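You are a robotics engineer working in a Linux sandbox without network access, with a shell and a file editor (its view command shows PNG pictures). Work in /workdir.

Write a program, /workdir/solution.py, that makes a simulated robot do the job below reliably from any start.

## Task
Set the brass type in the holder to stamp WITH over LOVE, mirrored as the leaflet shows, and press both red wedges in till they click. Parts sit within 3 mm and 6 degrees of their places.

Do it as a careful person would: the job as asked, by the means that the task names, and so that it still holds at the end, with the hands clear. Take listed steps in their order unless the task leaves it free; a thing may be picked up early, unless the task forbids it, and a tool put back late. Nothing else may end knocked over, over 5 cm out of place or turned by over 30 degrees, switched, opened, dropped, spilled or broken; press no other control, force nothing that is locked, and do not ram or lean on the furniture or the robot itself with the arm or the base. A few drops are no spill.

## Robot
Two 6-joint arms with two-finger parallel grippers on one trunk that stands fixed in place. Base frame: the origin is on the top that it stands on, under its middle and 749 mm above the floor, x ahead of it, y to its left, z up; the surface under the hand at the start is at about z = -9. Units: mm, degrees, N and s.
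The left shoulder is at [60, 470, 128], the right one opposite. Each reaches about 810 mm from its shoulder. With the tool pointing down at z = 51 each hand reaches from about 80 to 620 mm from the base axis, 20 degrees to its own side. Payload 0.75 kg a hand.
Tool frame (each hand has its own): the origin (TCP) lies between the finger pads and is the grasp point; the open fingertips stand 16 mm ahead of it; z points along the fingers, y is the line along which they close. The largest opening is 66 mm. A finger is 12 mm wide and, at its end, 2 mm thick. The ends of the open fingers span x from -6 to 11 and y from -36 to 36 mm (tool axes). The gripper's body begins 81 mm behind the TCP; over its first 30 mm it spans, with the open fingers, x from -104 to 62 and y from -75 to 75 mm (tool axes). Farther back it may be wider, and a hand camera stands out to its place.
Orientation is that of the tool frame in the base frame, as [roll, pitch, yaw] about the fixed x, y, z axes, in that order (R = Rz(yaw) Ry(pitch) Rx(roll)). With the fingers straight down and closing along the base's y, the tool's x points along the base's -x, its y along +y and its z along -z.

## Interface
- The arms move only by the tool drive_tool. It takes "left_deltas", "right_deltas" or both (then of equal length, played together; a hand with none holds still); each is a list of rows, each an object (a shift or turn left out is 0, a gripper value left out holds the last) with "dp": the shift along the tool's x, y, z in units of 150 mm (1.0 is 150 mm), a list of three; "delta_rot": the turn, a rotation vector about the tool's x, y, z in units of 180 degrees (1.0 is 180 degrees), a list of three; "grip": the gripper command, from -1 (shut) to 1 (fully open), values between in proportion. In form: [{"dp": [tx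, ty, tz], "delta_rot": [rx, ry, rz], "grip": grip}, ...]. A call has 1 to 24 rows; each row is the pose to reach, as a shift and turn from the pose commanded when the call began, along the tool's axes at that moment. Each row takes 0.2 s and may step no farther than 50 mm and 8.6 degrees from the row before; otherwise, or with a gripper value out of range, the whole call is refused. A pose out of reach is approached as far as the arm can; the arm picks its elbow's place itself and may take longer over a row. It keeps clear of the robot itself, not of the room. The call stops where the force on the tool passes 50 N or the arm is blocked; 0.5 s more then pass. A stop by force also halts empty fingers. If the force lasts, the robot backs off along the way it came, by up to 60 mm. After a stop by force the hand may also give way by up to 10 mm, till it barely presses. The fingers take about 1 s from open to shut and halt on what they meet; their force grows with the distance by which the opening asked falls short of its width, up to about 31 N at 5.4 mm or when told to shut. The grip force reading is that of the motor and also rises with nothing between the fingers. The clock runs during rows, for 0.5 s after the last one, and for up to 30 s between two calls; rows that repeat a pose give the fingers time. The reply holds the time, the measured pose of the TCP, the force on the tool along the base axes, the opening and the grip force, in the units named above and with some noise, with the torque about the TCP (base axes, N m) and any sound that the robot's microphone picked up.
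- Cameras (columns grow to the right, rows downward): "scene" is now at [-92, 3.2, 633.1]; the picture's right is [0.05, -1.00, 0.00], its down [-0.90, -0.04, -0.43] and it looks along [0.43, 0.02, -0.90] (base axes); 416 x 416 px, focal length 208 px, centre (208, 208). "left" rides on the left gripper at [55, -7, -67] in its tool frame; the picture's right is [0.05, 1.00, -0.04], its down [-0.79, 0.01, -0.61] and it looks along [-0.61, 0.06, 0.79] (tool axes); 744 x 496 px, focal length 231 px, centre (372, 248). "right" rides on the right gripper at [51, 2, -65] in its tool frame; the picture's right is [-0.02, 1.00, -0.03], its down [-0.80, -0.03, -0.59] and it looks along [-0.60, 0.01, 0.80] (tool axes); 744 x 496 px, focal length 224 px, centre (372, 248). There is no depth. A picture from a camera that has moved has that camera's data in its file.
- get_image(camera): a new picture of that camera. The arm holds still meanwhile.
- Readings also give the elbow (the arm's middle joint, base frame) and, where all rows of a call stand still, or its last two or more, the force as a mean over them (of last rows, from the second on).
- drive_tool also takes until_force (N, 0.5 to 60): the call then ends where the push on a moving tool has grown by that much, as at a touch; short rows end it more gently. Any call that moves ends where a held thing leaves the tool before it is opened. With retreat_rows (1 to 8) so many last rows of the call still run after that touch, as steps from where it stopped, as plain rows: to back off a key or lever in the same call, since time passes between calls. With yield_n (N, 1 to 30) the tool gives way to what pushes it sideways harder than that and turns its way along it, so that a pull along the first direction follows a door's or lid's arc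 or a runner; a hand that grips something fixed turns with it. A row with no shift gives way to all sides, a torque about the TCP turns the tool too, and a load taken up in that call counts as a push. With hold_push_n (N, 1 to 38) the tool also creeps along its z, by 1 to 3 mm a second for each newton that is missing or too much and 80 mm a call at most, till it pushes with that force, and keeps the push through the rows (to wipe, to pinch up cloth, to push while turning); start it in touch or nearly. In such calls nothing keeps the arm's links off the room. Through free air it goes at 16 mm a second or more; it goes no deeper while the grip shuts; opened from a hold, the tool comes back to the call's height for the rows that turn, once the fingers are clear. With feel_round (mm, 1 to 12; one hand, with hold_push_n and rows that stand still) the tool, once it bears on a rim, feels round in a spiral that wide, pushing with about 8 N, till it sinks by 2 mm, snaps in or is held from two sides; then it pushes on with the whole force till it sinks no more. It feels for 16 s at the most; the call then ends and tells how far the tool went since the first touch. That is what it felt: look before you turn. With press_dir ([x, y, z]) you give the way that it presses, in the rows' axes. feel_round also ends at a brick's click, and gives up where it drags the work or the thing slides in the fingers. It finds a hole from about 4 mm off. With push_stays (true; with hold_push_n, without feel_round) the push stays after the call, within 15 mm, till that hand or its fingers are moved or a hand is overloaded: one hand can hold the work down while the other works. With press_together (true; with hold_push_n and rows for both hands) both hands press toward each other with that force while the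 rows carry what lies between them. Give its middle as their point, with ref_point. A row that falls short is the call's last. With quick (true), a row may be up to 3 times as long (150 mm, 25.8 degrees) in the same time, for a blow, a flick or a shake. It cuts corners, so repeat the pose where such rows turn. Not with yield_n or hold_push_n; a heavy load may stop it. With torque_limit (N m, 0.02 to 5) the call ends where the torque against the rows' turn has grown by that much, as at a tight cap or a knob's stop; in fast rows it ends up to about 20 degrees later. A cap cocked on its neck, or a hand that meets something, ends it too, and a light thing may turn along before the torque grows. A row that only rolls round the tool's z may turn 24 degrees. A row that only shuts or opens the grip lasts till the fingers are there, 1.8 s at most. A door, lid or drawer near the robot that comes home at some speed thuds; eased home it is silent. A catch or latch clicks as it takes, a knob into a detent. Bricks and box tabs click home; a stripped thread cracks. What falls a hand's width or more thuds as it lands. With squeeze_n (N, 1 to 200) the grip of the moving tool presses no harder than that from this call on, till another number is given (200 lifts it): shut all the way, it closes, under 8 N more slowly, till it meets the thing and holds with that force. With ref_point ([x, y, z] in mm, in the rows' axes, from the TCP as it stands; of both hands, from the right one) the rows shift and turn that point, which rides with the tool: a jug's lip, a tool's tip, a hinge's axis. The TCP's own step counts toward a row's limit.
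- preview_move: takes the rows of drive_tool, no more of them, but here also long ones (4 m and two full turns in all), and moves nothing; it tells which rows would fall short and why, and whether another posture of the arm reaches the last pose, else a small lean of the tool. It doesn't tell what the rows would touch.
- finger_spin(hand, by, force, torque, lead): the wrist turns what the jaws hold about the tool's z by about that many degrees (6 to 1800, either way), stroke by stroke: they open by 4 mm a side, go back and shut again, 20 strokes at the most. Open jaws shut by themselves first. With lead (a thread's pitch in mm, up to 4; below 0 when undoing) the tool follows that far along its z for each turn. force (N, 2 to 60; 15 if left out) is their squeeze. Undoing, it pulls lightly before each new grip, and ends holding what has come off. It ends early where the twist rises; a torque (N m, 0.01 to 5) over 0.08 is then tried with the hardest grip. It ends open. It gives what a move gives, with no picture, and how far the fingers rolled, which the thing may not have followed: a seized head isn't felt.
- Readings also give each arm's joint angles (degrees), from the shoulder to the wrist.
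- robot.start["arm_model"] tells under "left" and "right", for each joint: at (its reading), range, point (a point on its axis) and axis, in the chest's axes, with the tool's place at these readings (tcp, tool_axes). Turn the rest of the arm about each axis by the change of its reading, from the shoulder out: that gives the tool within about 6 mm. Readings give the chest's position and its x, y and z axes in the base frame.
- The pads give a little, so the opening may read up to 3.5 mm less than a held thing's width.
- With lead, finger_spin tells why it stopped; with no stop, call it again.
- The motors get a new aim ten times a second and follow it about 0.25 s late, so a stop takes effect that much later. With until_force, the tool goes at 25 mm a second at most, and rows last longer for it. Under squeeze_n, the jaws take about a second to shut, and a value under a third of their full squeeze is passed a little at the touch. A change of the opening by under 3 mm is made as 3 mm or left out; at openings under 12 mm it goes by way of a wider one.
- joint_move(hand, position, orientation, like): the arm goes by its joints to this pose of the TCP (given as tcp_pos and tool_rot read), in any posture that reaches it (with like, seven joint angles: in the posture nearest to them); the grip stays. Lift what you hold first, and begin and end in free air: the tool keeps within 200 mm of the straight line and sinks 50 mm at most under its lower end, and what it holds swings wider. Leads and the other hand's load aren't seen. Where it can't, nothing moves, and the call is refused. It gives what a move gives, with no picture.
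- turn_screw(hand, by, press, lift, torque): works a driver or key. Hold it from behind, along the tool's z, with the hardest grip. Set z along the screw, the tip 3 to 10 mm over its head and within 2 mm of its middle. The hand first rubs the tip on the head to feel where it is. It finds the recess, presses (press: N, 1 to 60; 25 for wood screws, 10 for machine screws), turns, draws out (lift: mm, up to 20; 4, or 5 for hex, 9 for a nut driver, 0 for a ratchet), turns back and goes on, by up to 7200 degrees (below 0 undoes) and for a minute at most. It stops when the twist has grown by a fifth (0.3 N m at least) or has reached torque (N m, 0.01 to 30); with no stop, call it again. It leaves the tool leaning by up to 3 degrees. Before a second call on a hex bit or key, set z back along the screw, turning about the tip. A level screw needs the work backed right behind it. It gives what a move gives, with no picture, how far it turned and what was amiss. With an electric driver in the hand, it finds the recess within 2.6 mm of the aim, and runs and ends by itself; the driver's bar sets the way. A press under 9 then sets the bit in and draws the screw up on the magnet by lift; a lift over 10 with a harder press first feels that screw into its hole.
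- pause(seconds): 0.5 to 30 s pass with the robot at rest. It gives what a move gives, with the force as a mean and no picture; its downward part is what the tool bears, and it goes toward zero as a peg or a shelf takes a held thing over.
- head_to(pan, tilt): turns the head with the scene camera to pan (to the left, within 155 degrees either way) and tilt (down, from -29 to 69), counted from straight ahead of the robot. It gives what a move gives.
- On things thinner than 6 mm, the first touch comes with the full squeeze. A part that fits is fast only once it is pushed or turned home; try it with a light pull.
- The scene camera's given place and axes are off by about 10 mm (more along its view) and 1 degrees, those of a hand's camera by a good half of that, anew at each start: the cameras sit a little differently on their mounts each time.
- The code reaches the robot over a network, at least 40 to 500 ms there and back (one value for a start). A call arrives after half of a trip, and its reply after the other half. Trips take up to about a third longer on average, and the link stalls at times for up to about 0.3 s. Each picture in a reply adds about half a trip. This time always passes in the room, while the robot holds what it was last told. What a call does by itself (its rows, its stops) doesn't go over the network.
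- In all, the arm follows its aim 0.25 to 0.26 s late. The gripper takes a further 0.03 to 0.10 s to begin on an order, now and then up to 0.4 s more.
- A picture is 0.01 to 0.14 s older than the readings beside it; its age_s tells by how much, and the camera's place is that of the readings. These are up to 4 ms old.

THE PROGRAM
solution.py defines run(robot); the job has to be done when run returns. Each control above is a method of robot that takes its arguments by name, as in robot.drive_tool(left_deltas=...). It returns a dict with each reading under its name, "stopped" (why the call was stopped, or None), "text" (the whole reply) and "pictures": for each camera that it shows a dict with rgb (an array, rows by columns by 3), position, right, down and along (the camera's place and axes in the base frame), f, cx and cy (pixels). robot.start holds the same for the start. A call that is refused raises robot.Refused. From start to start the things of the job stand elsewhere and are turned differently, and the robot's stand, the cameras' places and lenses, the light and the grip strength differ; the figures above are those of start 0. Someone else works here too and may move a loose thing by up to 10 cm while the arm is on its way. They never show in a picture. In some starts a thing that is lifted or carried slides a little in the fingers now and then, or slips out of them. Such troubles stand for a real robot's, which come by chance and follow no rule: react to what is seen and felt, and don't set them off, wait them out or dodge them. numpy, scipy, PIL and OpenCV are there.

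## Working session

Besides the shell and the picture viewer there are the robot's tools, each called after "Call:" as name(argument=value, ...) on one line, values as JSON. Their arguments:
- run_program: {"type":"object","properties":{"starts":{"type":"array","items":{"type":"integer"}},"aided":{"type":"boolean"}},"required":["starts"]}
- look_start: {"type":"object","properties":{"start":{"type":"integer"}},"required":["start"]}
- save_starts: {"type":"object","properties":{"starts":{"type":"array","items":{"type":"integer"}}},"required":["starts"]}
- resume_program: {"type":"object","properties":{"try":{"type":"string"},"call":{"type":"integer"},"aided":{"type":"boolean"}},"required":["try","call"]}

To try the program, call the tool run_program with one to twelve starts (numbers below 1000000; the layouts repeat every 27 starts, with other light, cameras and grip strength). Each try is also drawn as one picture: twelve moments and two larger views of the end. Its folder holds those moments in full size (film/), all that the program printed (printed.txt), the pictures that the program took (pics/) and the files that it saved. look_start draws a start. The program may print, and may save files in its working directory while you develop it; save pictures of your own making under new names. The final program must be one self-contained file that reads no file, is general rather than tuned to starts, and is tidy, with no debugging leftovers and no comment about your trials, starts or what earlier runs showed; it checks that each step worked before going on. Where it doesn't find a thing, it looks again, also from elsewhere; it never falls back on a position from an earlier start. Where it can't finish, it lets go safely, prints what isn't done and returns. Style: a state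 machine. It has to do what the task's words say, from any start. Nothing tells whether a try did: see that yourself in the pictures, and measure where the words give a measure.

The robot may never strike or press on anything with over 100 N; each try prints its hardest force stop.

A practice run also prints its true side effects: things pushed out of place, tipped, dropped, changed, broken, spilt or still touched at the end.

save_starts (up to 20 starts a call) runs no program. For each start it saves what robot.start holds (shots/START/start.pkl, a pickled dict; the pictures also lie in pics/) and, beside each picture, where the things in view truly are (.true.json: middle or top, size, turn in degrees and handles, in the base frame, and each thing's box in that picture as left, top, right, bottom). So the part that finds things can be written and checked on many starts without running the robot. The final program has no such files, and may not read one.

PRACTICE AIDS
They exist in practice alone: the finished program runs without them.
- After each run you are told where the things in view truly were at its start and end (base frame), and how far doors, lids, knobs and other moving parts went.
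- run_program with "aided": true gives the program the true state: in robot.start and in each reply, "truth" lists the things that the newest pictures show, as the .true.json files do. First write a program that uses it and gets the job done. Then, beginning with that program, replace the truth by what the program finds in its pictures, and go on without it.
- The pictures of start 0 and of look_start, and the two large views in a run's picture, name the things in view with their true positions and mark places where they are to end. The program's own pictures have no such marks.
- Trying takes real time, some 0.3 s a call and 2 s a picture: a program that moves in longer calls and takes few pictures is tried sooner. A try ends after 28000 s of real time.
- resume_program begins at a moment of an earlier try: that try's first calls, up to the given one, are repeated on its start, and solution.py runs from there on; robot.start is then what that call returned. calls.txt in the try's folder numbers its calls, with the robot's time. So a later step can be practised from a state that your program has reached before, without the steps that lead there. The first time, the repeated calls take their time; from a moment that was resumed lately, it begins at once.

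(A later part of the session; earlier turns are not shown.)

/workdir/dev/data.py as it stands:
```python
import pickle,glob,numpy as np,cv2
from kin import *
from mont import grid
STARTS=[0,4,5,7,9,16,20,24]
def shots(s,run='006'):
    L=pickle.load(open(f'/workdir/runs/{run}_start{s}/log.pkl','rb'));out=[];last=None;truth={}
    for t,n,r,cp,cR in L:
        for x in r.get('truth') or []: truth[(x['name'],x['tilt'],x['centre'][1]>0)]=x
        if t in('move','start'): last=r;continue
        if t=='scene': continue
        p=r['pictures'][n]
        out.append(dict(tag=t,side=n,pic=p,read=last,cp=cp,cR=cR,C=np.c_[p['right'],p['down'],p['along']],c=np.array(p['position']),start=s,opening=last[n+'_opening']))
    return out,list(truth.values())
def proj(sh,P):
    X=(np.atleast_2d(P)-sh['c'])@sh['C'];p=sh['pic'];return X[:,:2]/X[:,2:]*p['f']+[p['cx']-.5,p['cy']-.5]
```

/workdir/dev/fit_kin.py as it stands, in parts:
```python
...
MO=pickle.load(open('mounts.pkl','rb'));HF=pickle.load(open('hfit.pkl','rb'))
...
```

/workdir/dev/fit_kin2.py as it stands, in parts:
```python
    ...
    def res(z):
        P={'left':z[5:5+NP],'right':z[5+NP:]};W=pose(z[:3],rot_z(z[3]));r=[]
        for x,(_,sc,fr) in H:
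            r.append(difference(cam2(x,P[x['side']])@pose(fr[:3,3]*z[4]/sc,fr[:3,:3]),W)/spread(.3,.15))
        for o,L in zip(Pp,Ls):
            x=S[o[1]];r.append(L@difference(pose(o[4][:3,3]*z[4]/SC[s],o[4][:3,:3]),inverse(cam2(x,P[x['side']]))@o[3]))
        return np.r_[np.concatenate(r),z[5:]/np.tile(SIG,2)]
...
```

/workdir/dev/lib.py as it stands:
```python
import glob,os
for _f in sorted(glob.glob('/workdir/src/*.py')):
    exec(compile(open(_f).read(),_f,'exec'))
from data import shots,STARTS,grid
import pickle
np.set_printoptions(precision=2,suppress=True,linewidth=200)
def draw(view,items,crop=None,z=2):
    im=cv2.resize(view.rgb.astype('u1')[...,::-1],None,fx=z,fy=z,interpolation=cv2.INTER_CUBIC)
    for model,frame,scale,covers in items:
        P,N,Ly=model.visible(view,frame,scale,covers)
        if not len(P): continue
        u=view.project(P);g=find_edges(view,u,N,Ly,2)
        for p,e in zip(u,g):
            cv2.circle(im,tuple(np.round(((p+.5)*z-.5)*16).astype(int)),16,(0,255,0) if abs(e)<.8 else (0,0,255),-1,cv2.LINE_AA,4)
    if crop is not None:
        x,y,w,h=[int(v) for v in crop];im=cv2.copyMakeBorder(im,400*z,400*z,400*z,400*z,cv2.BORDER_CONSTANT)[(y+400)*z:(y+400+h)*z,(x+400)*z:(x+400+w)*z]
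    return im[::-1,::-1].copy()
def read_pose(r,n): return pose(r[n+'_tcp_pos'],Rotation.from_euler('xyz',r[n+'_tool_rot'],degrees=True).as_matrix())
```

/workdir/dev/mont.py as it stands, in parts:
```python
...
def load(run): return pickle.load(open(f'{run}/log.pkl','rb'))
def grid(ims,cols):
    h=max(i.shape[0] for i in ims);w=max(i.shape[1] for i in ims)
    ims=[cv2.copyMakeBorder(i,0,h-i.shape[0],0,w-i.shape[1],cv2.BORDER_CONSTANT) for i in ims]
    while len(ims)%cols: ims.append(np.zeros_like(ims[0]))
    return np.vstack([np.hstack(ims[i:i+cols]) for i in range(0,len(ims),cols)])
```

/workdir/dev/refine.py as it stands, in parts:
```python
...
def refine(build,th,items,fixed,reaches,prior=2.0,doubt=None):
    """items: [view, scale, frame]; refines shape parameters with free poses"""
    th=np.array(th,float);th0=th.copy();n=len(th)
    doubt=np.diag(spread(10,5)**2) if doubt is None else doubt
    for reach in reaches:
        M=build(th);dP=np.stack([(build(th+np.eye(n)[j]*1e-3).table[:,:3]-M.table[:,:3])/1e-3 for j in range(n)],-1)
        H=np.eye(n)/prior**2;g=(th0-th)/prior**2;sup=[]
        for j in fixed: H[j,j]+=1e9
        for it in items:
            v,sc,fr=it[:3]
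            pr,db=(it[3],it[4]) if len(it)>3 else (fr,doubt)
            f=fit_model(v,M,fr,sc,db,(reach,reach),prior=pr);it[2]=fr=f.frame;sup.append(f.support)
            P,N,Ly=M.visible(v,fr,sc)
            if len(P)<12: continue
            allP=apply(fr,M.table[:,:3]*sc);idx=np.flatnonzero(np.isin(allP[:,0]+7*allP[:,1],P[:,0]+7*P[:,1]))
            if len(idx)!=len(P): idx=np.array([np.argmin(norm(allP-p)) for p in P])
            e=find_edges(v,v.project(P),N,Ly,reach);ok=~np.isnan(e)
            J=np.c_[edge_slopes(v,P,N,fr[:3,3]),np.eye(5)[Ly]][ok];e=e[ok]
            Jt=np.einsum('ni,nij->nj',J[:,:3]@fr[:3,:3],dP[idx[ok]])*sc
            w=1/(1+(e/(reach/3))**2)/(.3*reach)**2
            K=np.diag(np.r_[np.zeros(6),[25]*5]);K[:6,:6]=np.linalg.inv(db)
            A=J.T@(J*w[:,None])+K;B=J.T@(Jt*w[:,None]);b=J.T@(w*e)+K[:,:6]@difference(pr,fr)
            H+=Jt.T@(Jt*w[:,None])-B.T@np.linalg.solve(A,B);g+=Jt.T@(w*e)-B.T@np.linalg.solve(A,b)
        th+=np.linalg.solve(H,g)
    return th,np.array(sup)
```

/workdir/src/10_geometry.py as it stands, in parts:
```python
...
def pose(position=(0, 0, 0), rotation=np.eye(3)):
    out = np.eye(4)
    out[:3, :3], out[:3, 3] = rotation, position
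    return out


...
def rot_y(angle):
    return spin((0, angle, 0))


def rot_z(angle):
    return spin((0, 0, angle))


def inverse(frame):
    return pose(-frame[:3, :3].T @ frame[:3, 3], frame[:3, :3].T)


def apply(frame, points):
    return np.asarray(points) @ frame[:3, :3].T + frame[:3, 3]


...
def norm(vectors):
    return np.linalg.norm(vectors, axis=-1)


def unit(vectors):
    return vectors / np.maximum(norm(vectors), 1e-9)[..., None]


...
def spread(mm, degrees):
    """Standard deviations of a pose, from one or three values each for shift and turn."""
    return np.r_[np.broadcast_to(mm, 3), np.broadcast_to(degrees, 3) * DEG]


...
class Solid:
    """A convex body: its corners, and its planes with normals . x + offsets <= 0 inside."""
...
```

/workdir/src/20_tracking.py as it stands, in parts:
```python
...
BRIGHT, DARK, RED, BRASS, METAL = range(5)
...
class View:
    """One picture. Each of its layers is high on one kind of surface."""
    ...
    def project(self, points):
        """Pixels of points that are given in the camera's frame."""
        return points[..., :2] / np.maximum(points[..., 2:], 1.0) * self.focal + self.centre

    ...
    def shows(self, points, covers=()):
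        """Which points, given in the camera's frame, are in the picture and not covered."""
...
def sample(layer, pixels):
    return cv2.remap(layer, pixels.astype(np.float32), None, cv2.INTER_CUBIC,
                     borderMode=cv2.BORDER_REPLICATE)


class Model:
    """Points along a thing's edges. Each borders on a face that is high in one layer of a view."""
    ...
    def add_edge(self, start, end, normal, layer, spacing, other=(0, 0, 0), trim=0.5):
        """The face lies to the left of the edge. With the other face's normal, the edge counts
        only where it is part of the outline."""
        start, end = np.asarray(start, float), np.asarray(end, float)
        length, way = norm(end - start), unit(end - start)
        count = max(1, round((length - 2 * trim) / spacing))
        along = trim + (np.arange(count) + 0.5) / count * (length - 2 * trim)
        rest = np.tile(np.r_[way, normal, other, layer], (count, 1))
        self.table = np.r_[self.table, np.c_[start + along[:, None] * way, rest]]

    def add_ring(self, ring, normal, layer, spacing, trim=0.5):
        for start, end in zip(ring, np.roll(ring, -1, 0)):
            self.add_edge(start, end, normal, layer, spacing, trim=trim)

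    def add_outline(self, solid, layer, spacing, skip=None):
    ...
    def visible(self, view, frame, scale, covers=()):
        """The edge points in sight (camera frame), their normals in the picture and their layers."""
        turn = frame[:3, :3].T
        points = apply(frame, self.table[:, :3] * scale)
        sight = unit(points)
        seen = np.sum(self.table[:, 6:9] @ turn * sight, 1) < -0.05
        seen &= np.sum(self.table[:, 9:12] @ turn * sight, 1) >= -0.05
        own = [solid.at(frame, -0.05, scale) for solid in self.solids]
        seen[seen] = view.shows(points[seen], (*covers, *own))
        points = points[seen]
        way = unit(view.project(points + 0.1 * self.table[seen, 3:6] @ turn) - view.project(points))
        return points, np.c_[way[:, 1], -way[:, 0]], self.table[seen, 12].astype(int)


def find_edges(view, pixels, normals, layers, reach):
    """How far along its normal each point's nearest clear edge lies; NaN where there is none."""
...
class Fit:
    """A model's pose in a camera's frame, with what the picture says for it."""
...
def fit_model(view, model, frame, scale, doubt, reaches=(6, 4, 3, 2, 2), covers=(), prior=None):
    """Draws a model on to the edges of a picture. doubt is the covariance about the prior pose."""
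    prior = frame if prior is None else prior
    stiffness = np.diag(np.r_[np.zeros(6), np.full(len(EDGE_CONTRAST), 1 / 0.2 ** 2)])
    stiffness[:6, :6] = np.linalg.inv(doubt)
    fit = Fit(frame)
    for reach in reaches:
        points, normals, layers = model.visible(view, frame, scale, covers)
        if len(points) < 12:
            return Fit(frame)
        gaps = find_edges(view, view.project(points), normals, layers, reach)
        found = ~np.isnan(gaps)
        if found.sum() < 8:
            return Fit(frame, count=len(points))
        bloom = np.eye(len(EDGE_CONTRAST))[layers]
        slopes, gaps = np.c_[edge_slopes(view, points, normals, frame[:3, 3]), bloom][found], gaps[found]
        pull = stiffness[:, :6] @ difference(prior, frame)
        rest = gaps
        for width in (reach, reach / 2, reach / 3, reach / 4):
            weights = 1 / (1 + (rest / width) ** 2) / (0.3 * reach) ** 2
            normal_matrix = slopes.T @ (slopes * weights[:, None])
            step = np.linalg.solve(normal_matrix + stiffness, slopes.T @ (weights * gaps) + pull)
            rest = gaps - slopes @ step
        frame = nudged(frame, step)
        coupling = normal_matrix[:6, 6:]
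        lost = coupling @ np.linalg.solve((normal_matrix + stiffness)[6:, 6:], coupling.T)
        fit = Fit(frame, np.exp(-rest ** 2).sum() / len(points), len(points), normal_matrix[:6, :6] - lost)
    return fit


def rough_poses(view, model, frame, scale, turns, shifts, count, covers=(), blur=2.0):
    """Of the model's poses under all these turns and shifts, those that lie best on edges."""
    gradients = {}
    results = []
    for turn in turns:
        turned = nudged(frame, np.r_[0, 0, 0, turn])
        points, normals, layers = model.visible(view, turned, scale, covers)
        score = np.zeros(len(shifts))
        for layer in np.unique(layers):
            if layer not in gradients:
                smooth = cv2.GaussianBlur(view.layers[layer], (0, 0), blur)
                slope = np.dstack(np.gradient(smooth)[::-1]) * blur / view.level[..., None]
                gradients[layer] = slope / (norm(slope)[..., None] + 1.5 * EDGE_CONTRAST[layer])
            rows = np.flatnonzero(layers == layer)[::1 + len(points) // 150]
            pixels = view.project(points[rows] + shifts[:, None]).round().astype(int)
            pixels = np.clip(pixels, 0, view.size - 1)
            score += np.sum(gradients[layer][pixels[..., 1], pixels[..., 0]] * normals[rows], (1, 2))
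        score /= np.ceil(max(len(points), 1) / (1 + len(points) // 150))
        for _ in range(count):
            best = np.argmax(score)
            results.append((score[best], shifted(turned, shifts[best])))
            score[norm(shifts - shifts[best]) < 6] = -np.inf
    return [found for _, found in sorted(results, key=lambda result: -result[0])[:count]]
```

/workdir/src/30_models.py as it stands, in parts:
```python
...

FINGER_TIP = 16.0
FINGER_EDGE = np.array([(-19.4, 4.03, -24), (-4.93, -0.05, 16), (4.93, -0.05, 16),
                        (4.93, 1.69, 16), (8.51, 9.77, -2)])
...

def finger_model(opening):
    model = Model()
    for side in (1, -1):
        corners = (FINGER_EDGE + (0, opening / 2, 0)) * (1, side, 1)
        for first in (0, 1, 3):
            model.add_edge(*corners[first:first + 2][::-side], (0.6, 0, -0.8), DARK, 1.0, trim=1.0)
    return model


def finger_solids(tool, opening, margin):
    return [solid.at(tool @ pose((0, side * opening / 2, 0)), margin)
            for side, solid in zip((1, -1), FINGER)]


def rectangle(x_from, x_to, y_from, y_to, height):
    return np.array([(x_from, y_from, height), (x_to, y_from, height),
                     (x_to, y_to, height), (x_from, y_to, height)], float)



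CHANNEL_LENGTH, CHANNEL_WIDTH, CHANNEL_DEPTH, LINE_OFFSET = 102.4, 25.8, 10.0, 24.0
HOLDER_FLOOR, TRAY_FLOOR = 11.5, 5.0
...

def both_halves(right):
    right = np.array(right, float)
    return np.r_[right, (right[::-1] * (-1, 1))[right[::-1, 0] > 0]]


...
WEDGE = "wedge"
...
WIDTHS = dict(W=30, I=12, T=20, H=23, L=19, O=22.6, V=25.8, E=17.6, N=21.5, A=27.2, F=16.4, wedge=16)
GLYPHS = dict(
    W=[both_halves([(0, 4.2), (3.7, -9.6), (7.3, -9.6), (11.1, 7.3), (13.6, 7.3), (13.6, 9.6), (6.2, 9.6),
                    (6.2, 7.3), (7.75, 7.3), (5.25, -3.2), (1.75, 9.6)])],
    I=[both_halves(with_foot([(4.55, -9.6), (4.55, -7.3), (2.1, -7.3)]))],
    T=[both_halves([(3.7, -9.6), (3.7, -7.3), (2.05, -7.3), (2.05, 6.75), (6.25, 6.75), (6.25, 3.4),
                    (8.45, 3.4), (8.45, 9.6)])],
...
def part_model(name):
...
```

View /workdir/v/a.png

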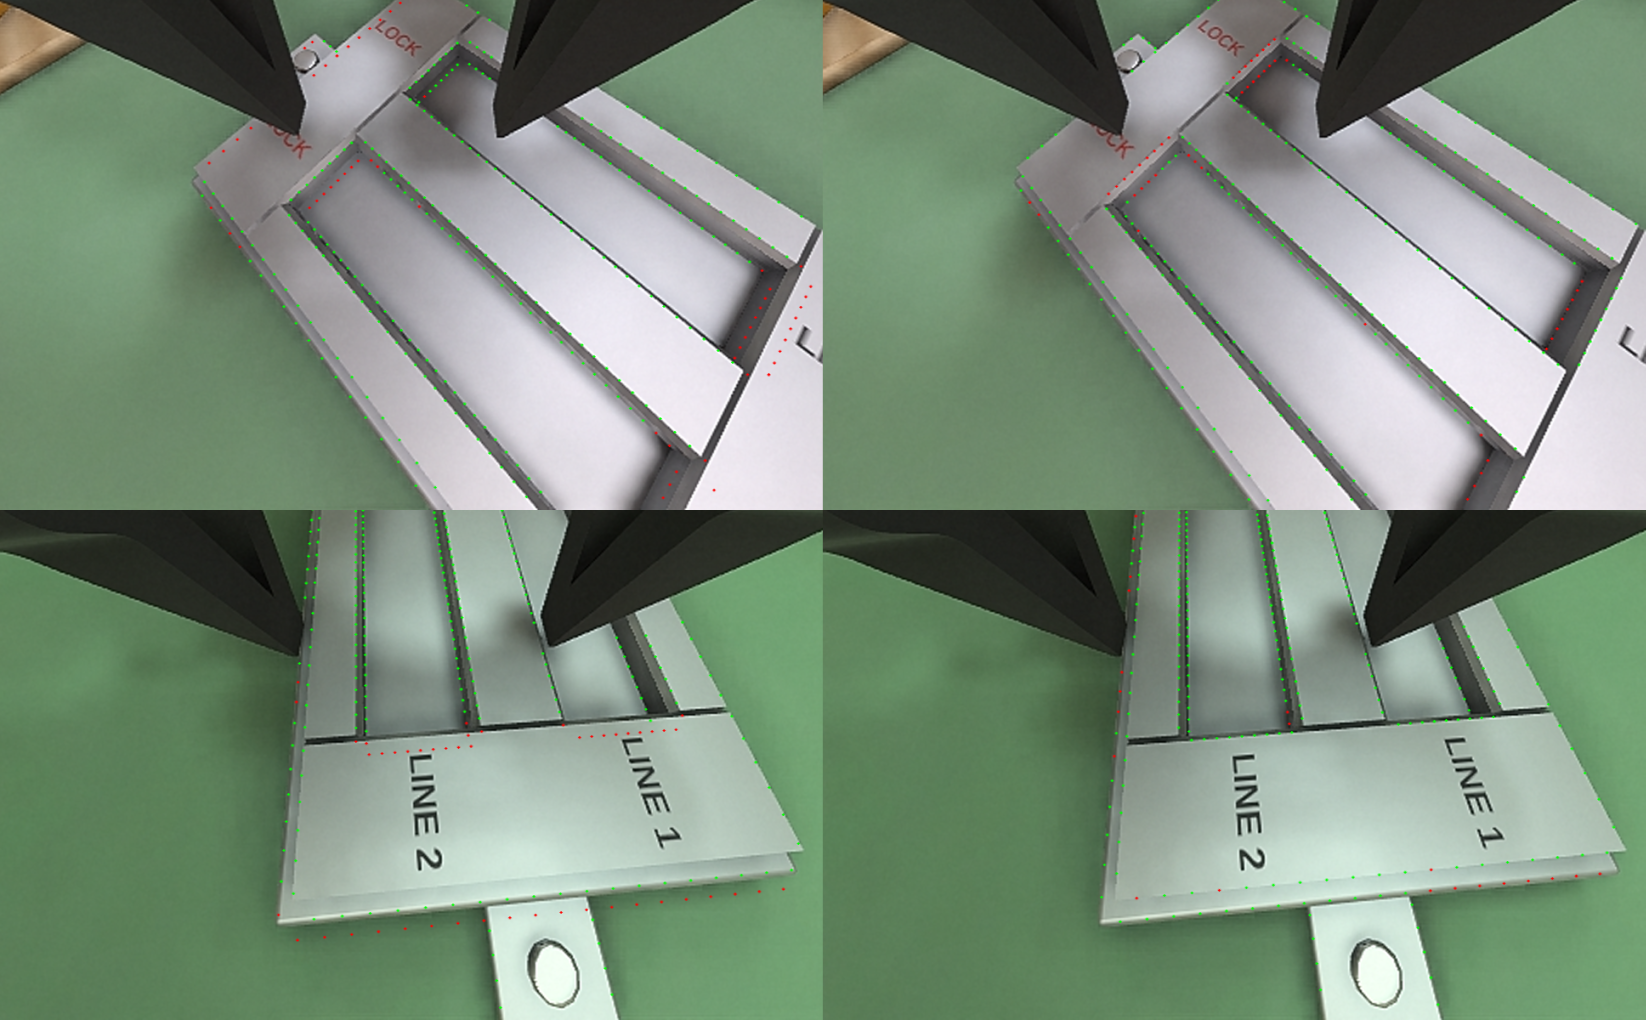

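```bash
cd /workdir/dev && cat > fit_holder3.py <<'E'
from fit_parts import *
from refine import refine
names='a b c d e g A B A2 B2 z2 lx ly lz ex a3'.split()
th=np.array([51.2,12.9,24,10,1.5,3,80.15,50.08,84.5,55.5,-1,106.6,11.55,-8.3,1.5,51.2])
def holder(th,sp=4):
    a,b,c,d,e,g,A,B,A2,B2,z2,lx,ly,lz,ex,a3=th
    def bar(x0,x1,y0,y1,ex0=0,ex1=0,ey0=0,ey1=0):
        return Solid(np.r_[box((x0,x1),(y0,y1),(0,d-g)),box((x0+ex0,x1-ex1),(y0+ey0,y1-ey1),(d,))])
    M=Model([bar(-a3,a3,-c+b,c-b,ey0=e,ey1=e),bar(-a3,a3,c+b,B,ey0=e),bar(-a3,a3,-B,-c-b,ey1=e),bar(a,A,-B,B,ex0=ex),bar(-A,-a,-B,B,ex1=ex),Solid(box((-A2,A2),(-B2,B2),(-10,z2)))])
    def ring(r,layer,ns):
        for s,t,n in zip(r,np.roll(r,-1,0),ns):
            if n: M.add_edge(s,t,UP,layer,(norm(t-s)-3)/n,trim=1.5)
    for y in (c,-c): ring(rectangle(-a,a,y-b,y+b,0),BRIGHT,(25,8,25,8))
    ring(rectangle(-a3,a3,-c+b+e,c-b-e,d),BRIGHT,(25,6,25,6));ring(rectangle(-a3,a3,c+b+e,B,d),BRIGHT,(25,3,25,3));ring(rectangle(-a3,a3,-B,-c-b-e,d),BRIGHT,(25,3,25,3))
    ring(rectangle(a+ex,A,-B,B,d),BRIGHT,(6,25,6,25));ring(rectangle(-A,-a-ex,-B,B,d),BRIGHT,(6,25,6,25))
    ring(rectangle(-A2,A2,-B2,B2,z2),METAL,(30,20,30,20))
    ring(rectangle(A2+2,lx,-ly,ly,lz),METAL,(4,6,4,0));ring(rectangle(-lx,-A2-2,-ly,ly,lz),METAL,(4,0,4,6))
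    return M
print(names);res=[];out=[]
for s in STARTS:
    S,T=shots(s);items=[]
    for x,i in zip([x for x in S if x['tag']=='holder'],[i for i in HF if i[0]==s]):
        v=View(x['pic']);v.covers=finger_solids(MO[s,x['side']][1],x['opening'],1.5);items.append([v,i[1],i[2]])
    t,sup=refine(holder,th,items,[2],(3,2,2,1.5,1.5));print(s,t,sup.mean().round(2),sup.min().round(2));res.append(t)
    out+=[(s,i[1],i[2]) for i in items]
print(np.mean(res,0).round(2).tolist());pickle.dump(out,open('hfit.pkl','wb'))
E
python3 fit_holder3.py; python3 fit_kin2.py n | head -24 | cut -c1-150;  python3 fit_kin2.py pt | head -24 | cut -c1-170
```

```text
['a', 'b', 'c', 'd', 'e', 'g', 'A', 'B', 'A2', 'B2', 'z2', 'lx', 'ly', 'lz', 'ex', 'a3']
0 [ 51.08  12.85  24.     9.92   1.53   3.    80.11  50.06  84.69  55.78  -2.17 106.47  11.5   -8.36   1.61  51.29] 0.9 0.86
4 [ 51.06  12.88  24.     9.9    1.45   3.    80.16  50.14  84.46  55.33  -0.98 106.76  11.58  -8.56   1.59  51.32] 0.88 0.77
5 [ 51.12  12.89  24.     9.98   1.48   3.    80.13  50.07  84.06  55.07  -0.38 106.46  11.47  -8.24   1.58  51.31] 0.91 0.84
7 [ 51.17  12.9   24.    10.04   1.45   3.    80.1   50.08  84.22  55.43  -0.9  106.61  11.54  -8.29   1.5   51.32] 0.88 0.82
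9 [ 51.13  12.91  24.     9.95   1.44   3.    80.21  50.09  84.45  55.32  -1.12 106.78  11.52  -8.55   1.58  51.33] 0.92 0.87
16 [ 51.14  12.89  24.    10.02   1.48   3.    80.11  50.05  84.54  55.71  -2.42 106.73  11.47  -8.53   1.55  51.31] 0.9 0.84
20 [ 51.16  12.93  24.    10.05   1.42   3.    80.18  50.11  84.15  55.3   -0.55 106.55  11.56  -8.14   1.51  51.32] 0.89 0.79
24 [ 51.07  12.87  24.     9.99   1.51   3.    80.06  50.04  84.33  55.38  -1.13 106.7   11.53  -8.54   1.62  51.28] 0.9 0.83
[51.12, 12.89, 24.0, 9.98, 1.47, 3.0, 80.13, 50.08, 84.36, 55.42, -1.21, 106.63, 11.52, -8.4, 1.57, 51.31]
0 [321.37  28.71   3.15] -89.2 scale 1.041 1.036 table [-9.0] rms [0.19 0.16 0.21 0.09 0.13 0.06] parts [0.74 0.83 0.65 0.9  0.89 0.74]
     [-0.4  0.6 -0.9  1.6  2.   0.4] [-0.01 -0.1  -0.42  0.76] [3.4 0.2 1.3] [0.2 0.2 0. ]    
     [ 0.9  1.  -0.7 -3.1  0.5  3.8] [-0.04  0.08 -1.23 -0.22] [ 3.5  0.3 -1.4] [-0.2  0.1  0.1]    
4 [276.93  11.84   5.26] -86.7 scale 1.004 1.003 table [-8.0] rms [0.4  0.28 0.18 0.11 0.25 0.07] parts [1.07 1.52 0.96 1.45 1.14 0.87]
     [ 1.5  0.2  0.3 -2.1  2.2  1.8] [-0.03 -0.29 -0.44  1.2 ] [ 3.4  0.3 -0.1] [0.1 0.2 0. ]    
     [-0.6  0.3  0.7  0.9 -0.2  0.7] [-0.02 -0.16 -0.65 -0.49] [ 3.6  0.3 -1.6] [-0.1  0.1  0. ]    
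5 [286.65  25.22   4.45] -90.3 scale 1.064 1.068 table [-7.0] rms [0.3  0.32 0.18 0.13 0.07 0.03] parts [1.11 1.28 0.86 1.19 0.82 0.78]
     [ 2.1 -0.3 -0.2 -4.1  0.7  0.2] [0.01 0.03 0.62 0.37] [ 3.3 -0.   1.2] [0.2 0.3 0. ]    
     [-1.9 -2.1  1.1  5.6 -1.9 -0.9] [ 0.08  0.16  1.24 -0.6 ] [ 3.7 -0.2  1.1] [-0.2  0.3 -0. ]    
7 [286.66   7.87   7.59] -96.4 scale 1.073 1.071 table [-5.0] rms [0.17 0.23 0.21 0.09 0.1  0.04] parts [0.94 1.03 0.72 1.42 0.88 0.8 ]
     [ 0.2  1.3 -1.3  0.7  1.9  0. ] [-0.08  0.04  0.27  0.05] [ 3.3  0.1 -0.7] [ 0.3  0.2 -0. ]    
     [-0.5 -0.   0.1  0.6  0.3 -1.4] [ 0.04 -0.02 -0.87  0.12] [ 3.4  0.1 -0.8] [-0.2  0.2 -0. ]    
9 [350.93  47.16   4.82] -94.8 scale 0.932 0.933 table [-7.0] rms [0.14 0.16 0.2  0.05 0.15 0.06] parts [0.68 0.68 0.83 1.13 0.87 0.64]
     [ 0.8  0.2 -0.4 -1.6  0.7  1.4] [-0.02  0.06 -0.1   0.76] [3.1 0.1 0.4] [0.2 0.1 0. ]    
     [-0.3 -0.3  0.4  0.9 -0.9 -2.8] [ 0.02  0.07 -0.4  -0.27] [3.2 0.  0.4] [-0.3  0.2 -0.1]    
16 [284.44  66.64   5.34] -83.8 scale 1.043 1.038 table [-7.0] rms [0.41 0.35 0.16 0.11 0.27 0.08] parts [1.68 1.74 1.11 1.17 0.89 0.66]
     [-0.2 -0.7  0.5 -0.8 -1.2  0.4] [0.01 0.11 0.47 0.19] [ 3.2  0.2 -0.6] [0.1 0.4 0. ]    
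     [ 1.8  0.3  0.  -3.2 -2.2 -4.4] [-0.02  0.11 -0.75 -1.75] [ 3.6  0.3 -1.5] [-0.1 -0.1 -0.1]    
20 [337.31 -12.05   2.97] -91.3 scale 1.049 1.045 table [-9.0] rms [0.29 0.23 0.09 0.06 0.07 0.03] parts [0.86 0.79 1.03 0.93 0.7  0.86]
     [ 0.7 -0.6  0.5 -2.2 -0.4 -1.7] [ 0.03 -0.03  0.15 -0.41] [ 3.6  0.2 -0.7] [ 0.2  0.1 -0. ]    
     [-0.3  0.7 -0.2 -0.6  1.6 -0.8] [-0.03 -0.2  -1.04  0.37] [3.5 0.3 0.1] [ 0.1 -0.1 -0. ]    
24 [285.07  67.17  11.67] -88.5 scale 1.038 1.036 table [-3.0] rms [0.34 0.21 0.3  0.12 0.1  0.06] parts [1.2  1.44 0.71 1.15 0.88 0.75]
     [-0.9  0.2  0.4  1.4 -1.2 -1.8] [-0.04  0.02  0.72 -0.92] [ 3.6 -0.  -2.4] [ 0.3  0.4 -0. ]    
     [ 0.4  1.9 -0.4 -2.5  1.8 -0.8] [-0.11 -0.3  -1.75 -0.1 ] [ 3.4  0.2 -1.3] [-0.1  0.3 -0. ]    
0 [322.46  29.05   3.69] -89.2 scale 1.042 1.036 table [-9.0] rms [0.12 0.1  0.18 0.06 0.09 0.06] parts [0.53 0.49 0.6  0.9  0.87 0.73]
     [-0.5  0.1 -0.4  1.7  1.7  0.2] [ 0.01 -0.05  0.03  0.2 ] [3.5 0.2 0.4] [0.2 0.2 0. ]  [ 3.3 -0.8 -0.4] [-0.16  0.14] 
     [ 0.8  0.8 -0.3 -2.8  0.4  3.7] [-0.06  0.07 -0.25  0.01] [3.5 0.2 0. ] [-0.2  0.1  0.1]  [1.1 1.2 1.4] [-0.26 -0.2 ] 
4 [275.34  11.24   4.91] -86.7 scale 1.002 1.003 table [-8.0] rms [0.12 0.12 0.16 0.03 0.06 0.03] parts [0.6  0.64 0.9  1.41 1.16 0.87]
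     [ 0.7  0.2 -0.1 -2.2  1.7  1.2] [-0.04 -0.    0.1   0.21] [ 3.4 -0.1 -0.3] [0.1 0.2 0. ]  [5.4 2.4 0.9] [-0.18  0.3 ] 
     [-0.4  1.2  0.4  1.  -0.4  0.9] [-0.03 -0.02 -0.29  0.01] [ 3.4  0.  -0.6] [-0.1  0.1  0. ]  [ 0.5 -1.2  1.9] [ 0.59 -0.64] 
5 [282.95  25.4    4.53] -90.5 scale 1.064 1.068 table [-7.0] rms [0.09 0.1  0.19 0.04 0.05 0.04] parts [0.49 0.59 0.62 1.18 0.82 0.79]
     [ 1.3 -0.2  0.1 -4.   0.6 -0.4] [ 0.05 -0.02  0.41  0.06] [ 3.4 -0.1  0.2] [ 0.3  0.3 -0. ]  [ 2.5  3.  -1.2] [-0.44 -0.2 ] 
     [-1.6 -0.9  0.3  5.3 -1.3 -0.4] [ 0.02 -0.08 -0.26 -0.1 ] [ 3.6  0.1 -0.1] [-0.2  0.2 -0. ]  [-4.  -4.8 -1.6] [0.09 0.27] 
7 [286.13   7.87   8.29] -96.3 scale 1.075 1.071 table [-5.0] rms [0.11 0.13 0.11 0.06 0.06 0.02] parts [0.59 0.62 0.69 1.39 0.86 0.81]
     [-0.3  1.4 -0.7  0.9  1.7 -0.5] [-0.06  0.    0.36 -0.16] [ 3.5  0.1 -0.9] [ 0.4  0.2 -0. ]  [3.4 0.6 0.6] [-0.53 -0.1 ] 
     [-0.2  0.7  0.1  1.   0.2 -1.3] [-0.03 -0.   -0.03  0.17] [ 3.4  0.1 -0.1] [-0.2  0.2 -0. ]  [ 1.6 -1.2  1.7] [ 0.03 -0.48] 
9 [350.98  47.13   4.92] -94.8 scale 0.935 0.933 table [-7.0] rms [0.1  0.08 0.14 0.04 0.1  0.04] parts [0.52 0.44 0.78 1.13 0.87 0.66]
     [ 0.5 -0.1  0.  -1.5  0.6  1.2] [-0.01  0.    0.08  0.4 ] [ 3.3 -0.   0.8] [0.2 0.1 0. ]  [2.2 0.8 0.5] [-0.09  0.08] 
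     [-0.4  0.9  0.2  1.2 -1.  -2.9] [-0.03  0.07 -0.07 -0.31] [ 3.3 -0.1 -0.5] [-0.3  0.2 -0.1]  [-1.1 -0.5  0.7] [ 0.25 -0.67] 
16 [286.16  66.21   5.41] -84.0 scale 1.041 1.038 table [-7.0] rms [0.11 0.1  0.12 0.05 0.13 0.03] parts [0.35 0.33 0.81 1.05 0.86 0.59]
     [ 0.2  0.5  0.  -0.6 -0.8  0.8] [-0.02 -0.04  0.11 -0.06] [ 3.3 -0.1 -0.2] [0.1 0.4 0. ]  [-2.5  1.2  0.3] [-0.57  0.09] 
     [ 0.9  0.7 -0.1 -3.3 -2.  -5. ] [-0.03  0.04 -0.42 -0.46] [ 3.4 -0.1 -1. ] [-0.1  0.  -0.1]  [-6.7  2.9  0.3] [-0.13 -0.25] 
20 [336.59 -11.65   2.98] -91.2 scale 1.048 1.045 table [-9.0] rms [0.11 0.1  0.1  0.04 0.06 0.03] parts [0.54 0.62 0.98 0.91 0.71 0.85]
     [ 0.7 -0.2  0.1 -2.1 -0.3 -1.8] [ 0.01 -0.01 -0.15 -0.3 ] [ 3.5  0.  -0.7] [ 0.2  0.1 -0.1]  [-0.9  1.6  0.3] [-0.05  0.09] 
     [ 0.1  0.3 -0.  -0.5  1.  -0.5] [-0.02  0.05  0.05 -0.2 ] [ 3.4  0.  -0.4] [ 0.1 -0.  -0. ]  [ 4.1 -0.   0.7] [ 0.03 -0.16] 
24 [285.73  66.85  10.74] -88.4 scale 1.037 1.036 table [-3.0] rms [0.33 0.18 0.29 0.07 0.06 0.09] parts [0.77 0.94 0.67 1.12 0.92 0.8 ]
     [-0.5  0.7 -0.2  1.2 -1.1 -1.3] [-0.05  0.06  0.13 -0.01] [ 3.4 -0.1 -0.1] [ 0.2  0.4 -0. ]  [-3.5 -0.5  1.7] [ 0.03 -0.22] 
     [ 0.4  1.6 -0.1 -2.1  1.8 -0.9] [-0.08 -0.3   0.09  0.7 ] [3.2 0.2 2.4] [-0.1  0.3 -0. ]  [1.6 0.7 2.8] [ 0.   -0.35] 
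```

```bash
cd /workdir/dev && cat > sc1.py <<'E'
from lib import *
ims=[]
for s in (0,6,12,13,14,15,18,21):
    p=pickle.load(open(f'../shots/{s}/start.pkl','rb'))['pictures']['scene'];v=View(p)
    X,Y=np.meshgrid(np.arange(900,-100,-5.),np.arange(700,-700,-5.),indexing='ij')
    im=sample(v.rgb,v.project(apply(inverse(v.pose),np.stack([X,Y,0*X-5],-1)))).clip(0,255)
    l=np.log(cv2.GaussianBlur(im,(0,0),.8)+8);f=np.dstack([l[...,0]-l[...,1],l[...,1],l[...,2]-l[...,1]])
    zone=(X>60)&(X<450)&(abs(Y)<180);f-=np.median(f[zone],0)
    ims+=[im[...,::-1].astype('u1'),(128+f[...,::-1]*(200,60,140)).clip(0,255).astype('u1')]
cv2.imwrite('../v/a.png',cv2.resize(grid(ims,4),None,fx=1.5,fy=1.5))
E
python3 sc1.py
```

```text
(no output)
```

View /workdir/v/a.png

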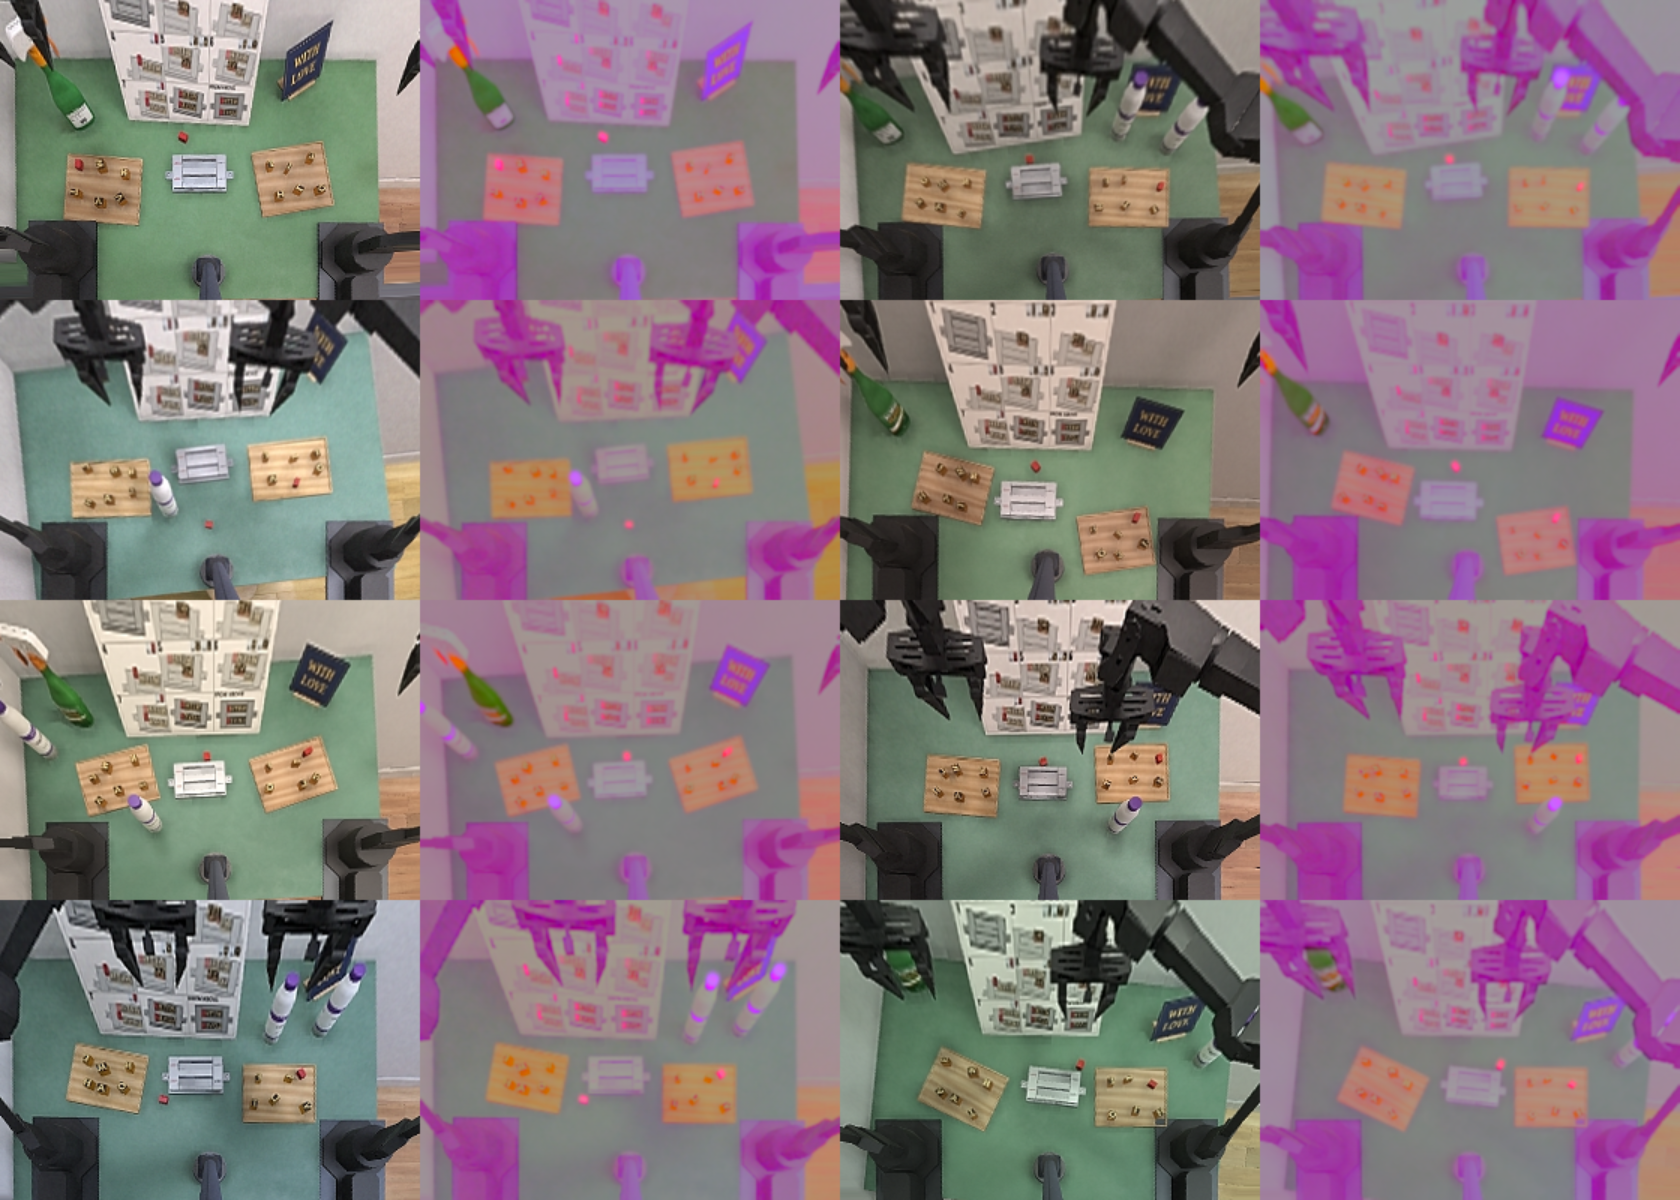

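```bash
cd /workdir && python3 - <<'E'
import re
p='src/20_tracking.py';s=open(p).read()
s=s.replace('''        rest = np.tile(np.r_[way, normal, other, layer], (count, 1))''','''        rest = np.tile(np.r_[way * (length - 2 * trim) / count, normal, other, layer], (count, 1))''')
s=s.replace('''        """The edge points in sight (camera frame), their normals in the picture and their layers."""''','''        """The edge points in sight (camera frame), with their normals in the picture, their layers
        and their weights, which are low where the points crowd together."""''')
s=s.replace('''        way = unit(view.project(points + 0.1 * self.table[seen, 3:6] @ turn) - view.project(points))
        return points, np.c_[way[:, 1], -way[:, 0]], self.table[seen, 12].astype(int)''','''        way = view.project(points + self.table[seen, 3:6] @ turn) - view.project(points)
        return points, unit(way[:, ::-1] * (1, -1)), self.table[seen, 12].astype(int), np.minimum(norm(way) / 2, 1)''')
s=s.replace('''        points, normals, layers = model.visible(view, frame, scale, covers)
        if len(points) < 12:''','''        points, normals, layers, shares = model.visible(view, frame, scale, covers)
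        if len(points) < 12:''')
s=s.replace("weights = 1 / (1 + (rest / width) ** 2)","weights = shares[found] / (1 + (rest / width) ** 2)")
s=s.replace('''        fit = Fit(frame, np.exp(-rest ** 2).sum() / len(points), len(points), normal_matrix[:6, :6] - lost)''','''        support = shares[found] @ np.exp(-rest ** 2) / shares.sum()
        fit = Fit(frame, support, len(points), normal_matrix[:6, :6] - lost)''')
s=s.replace("points, normals, layers = model.visible(view, turned, scale, covers)","points, normals, layers, _ = model.visible(view, turned, scale, covers)")
open(p,'w').write(s)
p='src/30_models.py';s=open(p).read()
a=s.index('FINGER_TIP');b=s.index('def finger_model')
s=s[:a]+'''FINGER_EDGE = np.array([(-19.4, 4.03, -40), (-4.93, -0.05, 0), (4.93, -0.05, 0), (4.93, 1.69, 0), (8.51, 9.77, -18)])
FINGER_ROOT = [(-5, 2, 0), (-27, 5, -61), (22, 5, -61), (-27, 24, -61), (22, 24, -61), (15, 20, -38)]
FINGER = [Solid(np.r_[FINGER_EDGE, FINGER_ROOT] * (1, side, 1)) for side in (1, -1)]


'''+s[b:]
a=s.index('CHANNEL_LENGTH,');b=s.index('def both_halves')
s=s[:a]+'''CHANNEL_LENGTH, CHANNEL_WIDTH, CHANNEL_DEPTH, LINE_OFFSET = 102.2, 25.8, 10.0, 24.0
HOLDER_FLOOR, TRAY_FLOOR, TRAY_RIM = 12.0, 5.0, 9.0


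@lru_cache(None)
def holder_model():
    """The holder's frame lies in the channels' floor, x along the lines and y up the letters."""
    model = Model([Solid(box((-84.4, 84.4), (-55.4, 55.4), (-HOLDER_FLOOR, -1.2)))])
    end, inner, outer = CHANNEL_LENGTH / 2, LINE_OFFSET - CHANNEL_WIDTH / 2, LINE_OFFSET + CHANNEL_WIDTH / 2

    def add_face(xs, ys, height, layer, spacing):
        model.add_ring(rectangle(*sorted(xs), *sorted(ys), height), UP, layer, spacing, trim=1.5)

    def add_wall(xs, ys, lead_x, lead_y):
        top = np.add(xs, lead_x), np.add(ys, lead_y)
        model.solids.append(Solid(np.r_[box(xs, ys, (0, CHANNEL_DEPTH - 3)), box(*top, (CHANNEL_DEPTH,))]))
        add_face(*top, CHANNEL_DEPTH, BRIGHT, 3.0)

    add_wall((-end, end), (-inner, inner), (-0.2, 0.2), (1.5, -1.5))
    for side in (1, -1):
        add_wall((-end, end), (side * outer, side * 50.1), (-0.2, 0.2), (side * 1.5, 0))
        add_wall((side * end, side * 80.1), (-50.1, 50.1), (side * 1.55, 0), 0)
        add_face((-end, end), (side * inner, side * outer), 0, BRIGHT, 4.0)
        add_face((side * 80, side * 106.6), (-11.5, 11.5), -8.4, METAL, 4.0)
    add_face((-84.4, 84.4), (-55.4, 55.4), -1.2, METAL, 8.0)
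    return model


'''+s[b:]
open(p,'w').write(s)
E
sed -i 's/P,N,Ly=M.visible/P,N,Ly,_=M.visible/; s/P,N,Ly=model.visible/P,N,Ly,_=model.visible/' dev/*.py
cd dev && cat > old.py <<'E'
# views of run 006 with calibrated poses
from lib import *
MO=pickle.load(open('mounts.pkl','rb'));CAMS=pickle.load(open('cams_pt.pkl','rb'))
def views(s):
    S,T=shots(s)
    for x,c in zip(S,CAMS[s][0]):
        v=View(x['pic']);v.pose=c;v.covers=finger_solids(MO[s,x['side']][1]@pose((0,0,16)),x['opening'],1.5);x['v']=v
    return S,T,CAMS[s][1]
E
cat > glyph3.py <<'E'
from old import *
from refine import refine
PF=pickle.load(open('pfit.pkl','rb'));IT={}
for s in STARTS:
    S,T,sc=views(s)
    for o in PF:
        if o[0]!=s or o[5]<.75 or norm(o[4][:3,3])>175: continue
        v=S[o[1]]['v'];B=np.kron(np.eye(2),v.pose[:3,:3].T)
        IT.setdefault(o[2],[]).append([v,sc,o[4],inverse(v.pose)@o[3],B@np.diag(spread((1,1,.5),(.1,.1,1))**2)@B.T])
    del S
for n,items in IT.items():
    if n==WEDGE:
        def build(th):
            w,d,h,nw,nl=th;so=Solid(np.r_[box((-w/2,w/2),(-d/2,d/2),(nl,h)),box((-nw/2,nw/2),(-d/2,d/2),(0,))]);M=Model([so]);M.add_outline(so,RED,1.03);return M
        continue
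    R0=GLYPHS[n];M0=part_model(n);w0=WIDTHS[n]
    def build(th):
        w,d,h,t,rim,gx,gy=th
        M=Model([Solid(box((-w/2,w/2),(-d/2,d/2),(0,h)))]);T=M0.table.copy();L=T[:,12]
        T[L==BRASS,:3]*=(w/w0,d/25,h/21.5);T[L==DARK,:3]*=((w/2-rim)/(w0/2-.6),(d/2-rim)/11.9,h/21.5);T[L==BRIGHT,:3]*=(1+gx/10,1+gy/10,t/23.4);M.table=T;return M
    t,sup=refine(build,[w0,25,21.5,23.4,.6,0,0],items,[],(2,2,1.5,1.5),prior=1)
    # mean residual per glyph edge
    M=build(t);acc=np.zeros((len(M.table),2))
    for v,sc,fr,*_ in items:
        P,N,Ly,_=M.visible(v,fr,sc);allP=apply(fr,M.table[:,:3]*sc);idx=np.array([np.argmin(norm(allP-p)) for p in P]);e=find_edges(v,v.project(P),N,Ly,1.5)*P[:,2]/v.focal;ok=~np.isnan(e)&(Ly==BRIGHT);acc[idx[ok],0]+=e[ok];acc[idx[ok],1]+=1
    key=M.table[:,3:5].round(4);brk=np.r_[0,np.cumsum(np.any(np.diff(key,axis=0)!=0,1))]
    big=[(M.table[brk==k,:2].mean(0).round(1).tolist(),round(acc[brk==k,0].sum()/acc[brk==k,1].sum(),2)) for k in np.unique(brk) if acc[brk==k,1].sum()>5]
    print(n,len(items),t,sup.mean().round(2),'bloom',round(acc[:,0].sum()/acc[:,1].sum(),2),[b for b in big if abs(b[1])>.2])
E
python3 glyph3.py | sed 's/np.float64//g'
```

```text
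W 11 [30.36 25.24 19.88 22.4   0.55  0.05  0.14] 0.9 bloom 0.01 [([3.5, 3.2], (0.25)), ([-3.5, 3.2], (-0.25)), ([-6.5, 2.1], (0.3))]
T 12 [20.26 25.24 19.66 22.18  0.41  0.22  0.13] 0.93 bloom -0.0 []
V 11 [25.88 25.31 19.66 22.26  0.51  0.23  0.2 ] 0.92 bloom 0.05 [([-2.5, 1.3], (0.31))]
I 12 [12.17 25.31 19.5  22.1   0.52  0.08  0.19] 0.95 bloom 0.01 []
H 12 [23.4  25.35 19.45 22.1   0.48  0.11  0.16] 0.95 bloom 0.01 []
L 11 [19.26 25.26 19.66 22.25  0.5   0.4   0.16] 0.93 bloom 0.04 []
E 12 [17.77 25.26 19.67 22.21  0.48  0.19  0.14] 0.93 bloom -0.03 [([-6.3, -3.9], (-0.51))]
O 18 [22.79 25.26 19.64 22.16  0.44  0.19  0.13] 0.92 bloom -0.01 []
```

```bash
cd /workdir/dev && sed -i 's/spread((1,1,.5),(.1,.1,1))/spread((3,3,3),(.1,.1,1))/; s/items,\[\],(2,2,1.5,1.5),prior=1)/items,[1],(2,2,1.5,1.5,1.5),prior=2)/' glyph3.py && python3 glyph3.py | sed 's/np.float64//g'
cat > wedge1.py <<'E'
from old import *
from refine import refine
def build(th):
    w,d,h,nw,nl=th;M=Model([Solid(np.r_[box((-w/2,w/2),(-d/2,d/2),(nl,h)),box((-nw/2,nw/2),(-d/2,d/2),(0,))])])
    M0=part_model(WEDGE);T=M0.table.copy();z=T[:,2].copy()
    T[:,0]*=np.interp(z,(0,NOSE_LENGTH,30),(nw,w,w))/np.interp(z,(0,NOSE_LENGTH,30),(NOSE_WIDTH,16,16));T[:,1]*=d/25;T[:,2]=np.interp(z,(0,NOSE_LENGTH,21.5),(0,nl,h));M.table=T;return M
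M=part_model(WEDGE);items=[];ims=[]
for s in STARTS:
    S,T,sc=views(s)
    for x in S:
        v=x['v'];R=v.pose[:3,:3];B=np.kron(np.eye(2),R.T);D=B@np.diag(spread((4,4,2),(.1,.1,2))**2)@B.T
        for t in T:
            if 'wedge' not in t['name']: continue
            F=[]
            for sg in ((1,-1) if t['tilt'] else (0,)):
                fr=inverse(v.pose)@pose(t['centre'],rot_z(t['yaw']*DEG)@rot_y(sg*90*DEG))@pose((0,0,-10.75*sc))
                if norm(fr[:3,3])>200 or not v.shows(apply(fr,box((-12,12),(-16,16),(0,24)))).all(): continue
                F.append(fit_model(v,M,fr,sc,D,(4,3,2,2,1.5)))
            if not F: continue
            f=max(F,key=lambda f:f.support)
            if t['tilt']:
                print(s,t['yaw'],x['tag'][:5],[round(f.support,2) for f in F],end='; ');u=v.project(apply(f.frame,(0,0,12)));ims.append(draw(v,[(M,f.frame,sc,())],(u[0]-40,u[1]-40,80,80),3))
            if f.support>.7: items.append([v,sc,f.frame,f.frame,D])
print(len(items),refine(build,[16,25,21.5,8,8],items,[1],(2,2,1.5,1.5,1.5)))
cv2.imwrite('../v/a.png',grid(ims[:21],7))
E
python3 wedge1.py | sed 's/np.float64//g'
```

```text
W 11 [30.09 25.   19.68 22.19  0.53 -0.03  0.06] 0.9 bloom 0.01 [([3.5, 3.2], (0.24)), ([-3.5, 3.2], (-0.25)), ([-6.5, 2.1], (0.3))]
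T 12 [20.07 25.   19.45 21.96  0.4   0.14  0.04] 0.93 bloom -0.0 []
V 11 [25.57 25.   19.35 21.93  0.48  0.12  0.09] 0.92 bloom 0.05 [([-2.5, 1.3], (0.31))]
I 12 [12.   25.   19.25 21.83  0.49 -0.03  0.08] 0.95 bloom 0.02 []
H 12 [23.08 25.   19.17 21.79  0.45 -0.01  0.04] 0.95 bloom 0.01 []
L 11 [19.07 25.   19.45 22.02  0.47  0.31  0.08] 0.93 bloom 0.04 []
E 12 [17.58 25.   19.46 21.98  0.46  0.1   0.06] 0.93 bloom -0.03 [([-6.2, -3.8], (-0.5))]
O 18 [22.55 25.   19.43 21.92  0.42  0.1   0.04] 0.92 bloom -0.01 []
0 -25.0 locki [(0.79), (0.9)]; 0 -25.0 holde [(0.59), (0.95)]; 0 -25.0 holde [(0.35)]; 0 -25.0 holde [(0.37), (0.88)]; 0 -25.0 holde [(0.59), (0.88)]; 4 -34.0 holde [(0.6), (0.87)]; 4 -34.0 locki [(0.82), (0.88)]; 4 -34.0 holde [(0.73), (0.92)]; 4 -34.0 holde [(0.66), (0.85)]; 5 -122.0 holde [(0.65), (0.93)]; 5 -122.0 holde [(0.89)]; 5 -122.0 locki [(0.77), (0.87)]; 5 -122.0 holde [(0.97)]; 7 -125.0 locki [(0.75), (0.88)]; 7 -125.0 holde [(0.41), (0.67)]; 7 -125.0 holde [(0.32), (0.74)]; 7 -125.0 holde [(0.52), (0.86)]; 9 -56.0 locki [(0.66), (0.85)]; 16 177.0 locki [(0.84), (0.89)]; 20 -34.0 locki [(0.85), (0.92)]; 24 110.0 locki [(0.84), (0.73)]; 24 110.0 holde [(0.72)]; 38 (array([16.08, 25.  , 21.58,  6.84,  7.31]), array([0.93, 0.89, 0.92, 0.9 , 0.94, 0.85, 0.85, 0.82, 0.86, 0.95, 0.86, 0.82, 0.87, 0.91, 0.83, 0.97, 0.9 , 0.85, 0.9 , 0.86, 0.99, 0.98, 0.86, 0.98, 0.73, 0.86, 0.93, 0.86, 0.78, 0.88, 0.98, 0.88,
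       0.92, 0.96, 0.87, 0.77, 0.91, 0.99]))
```

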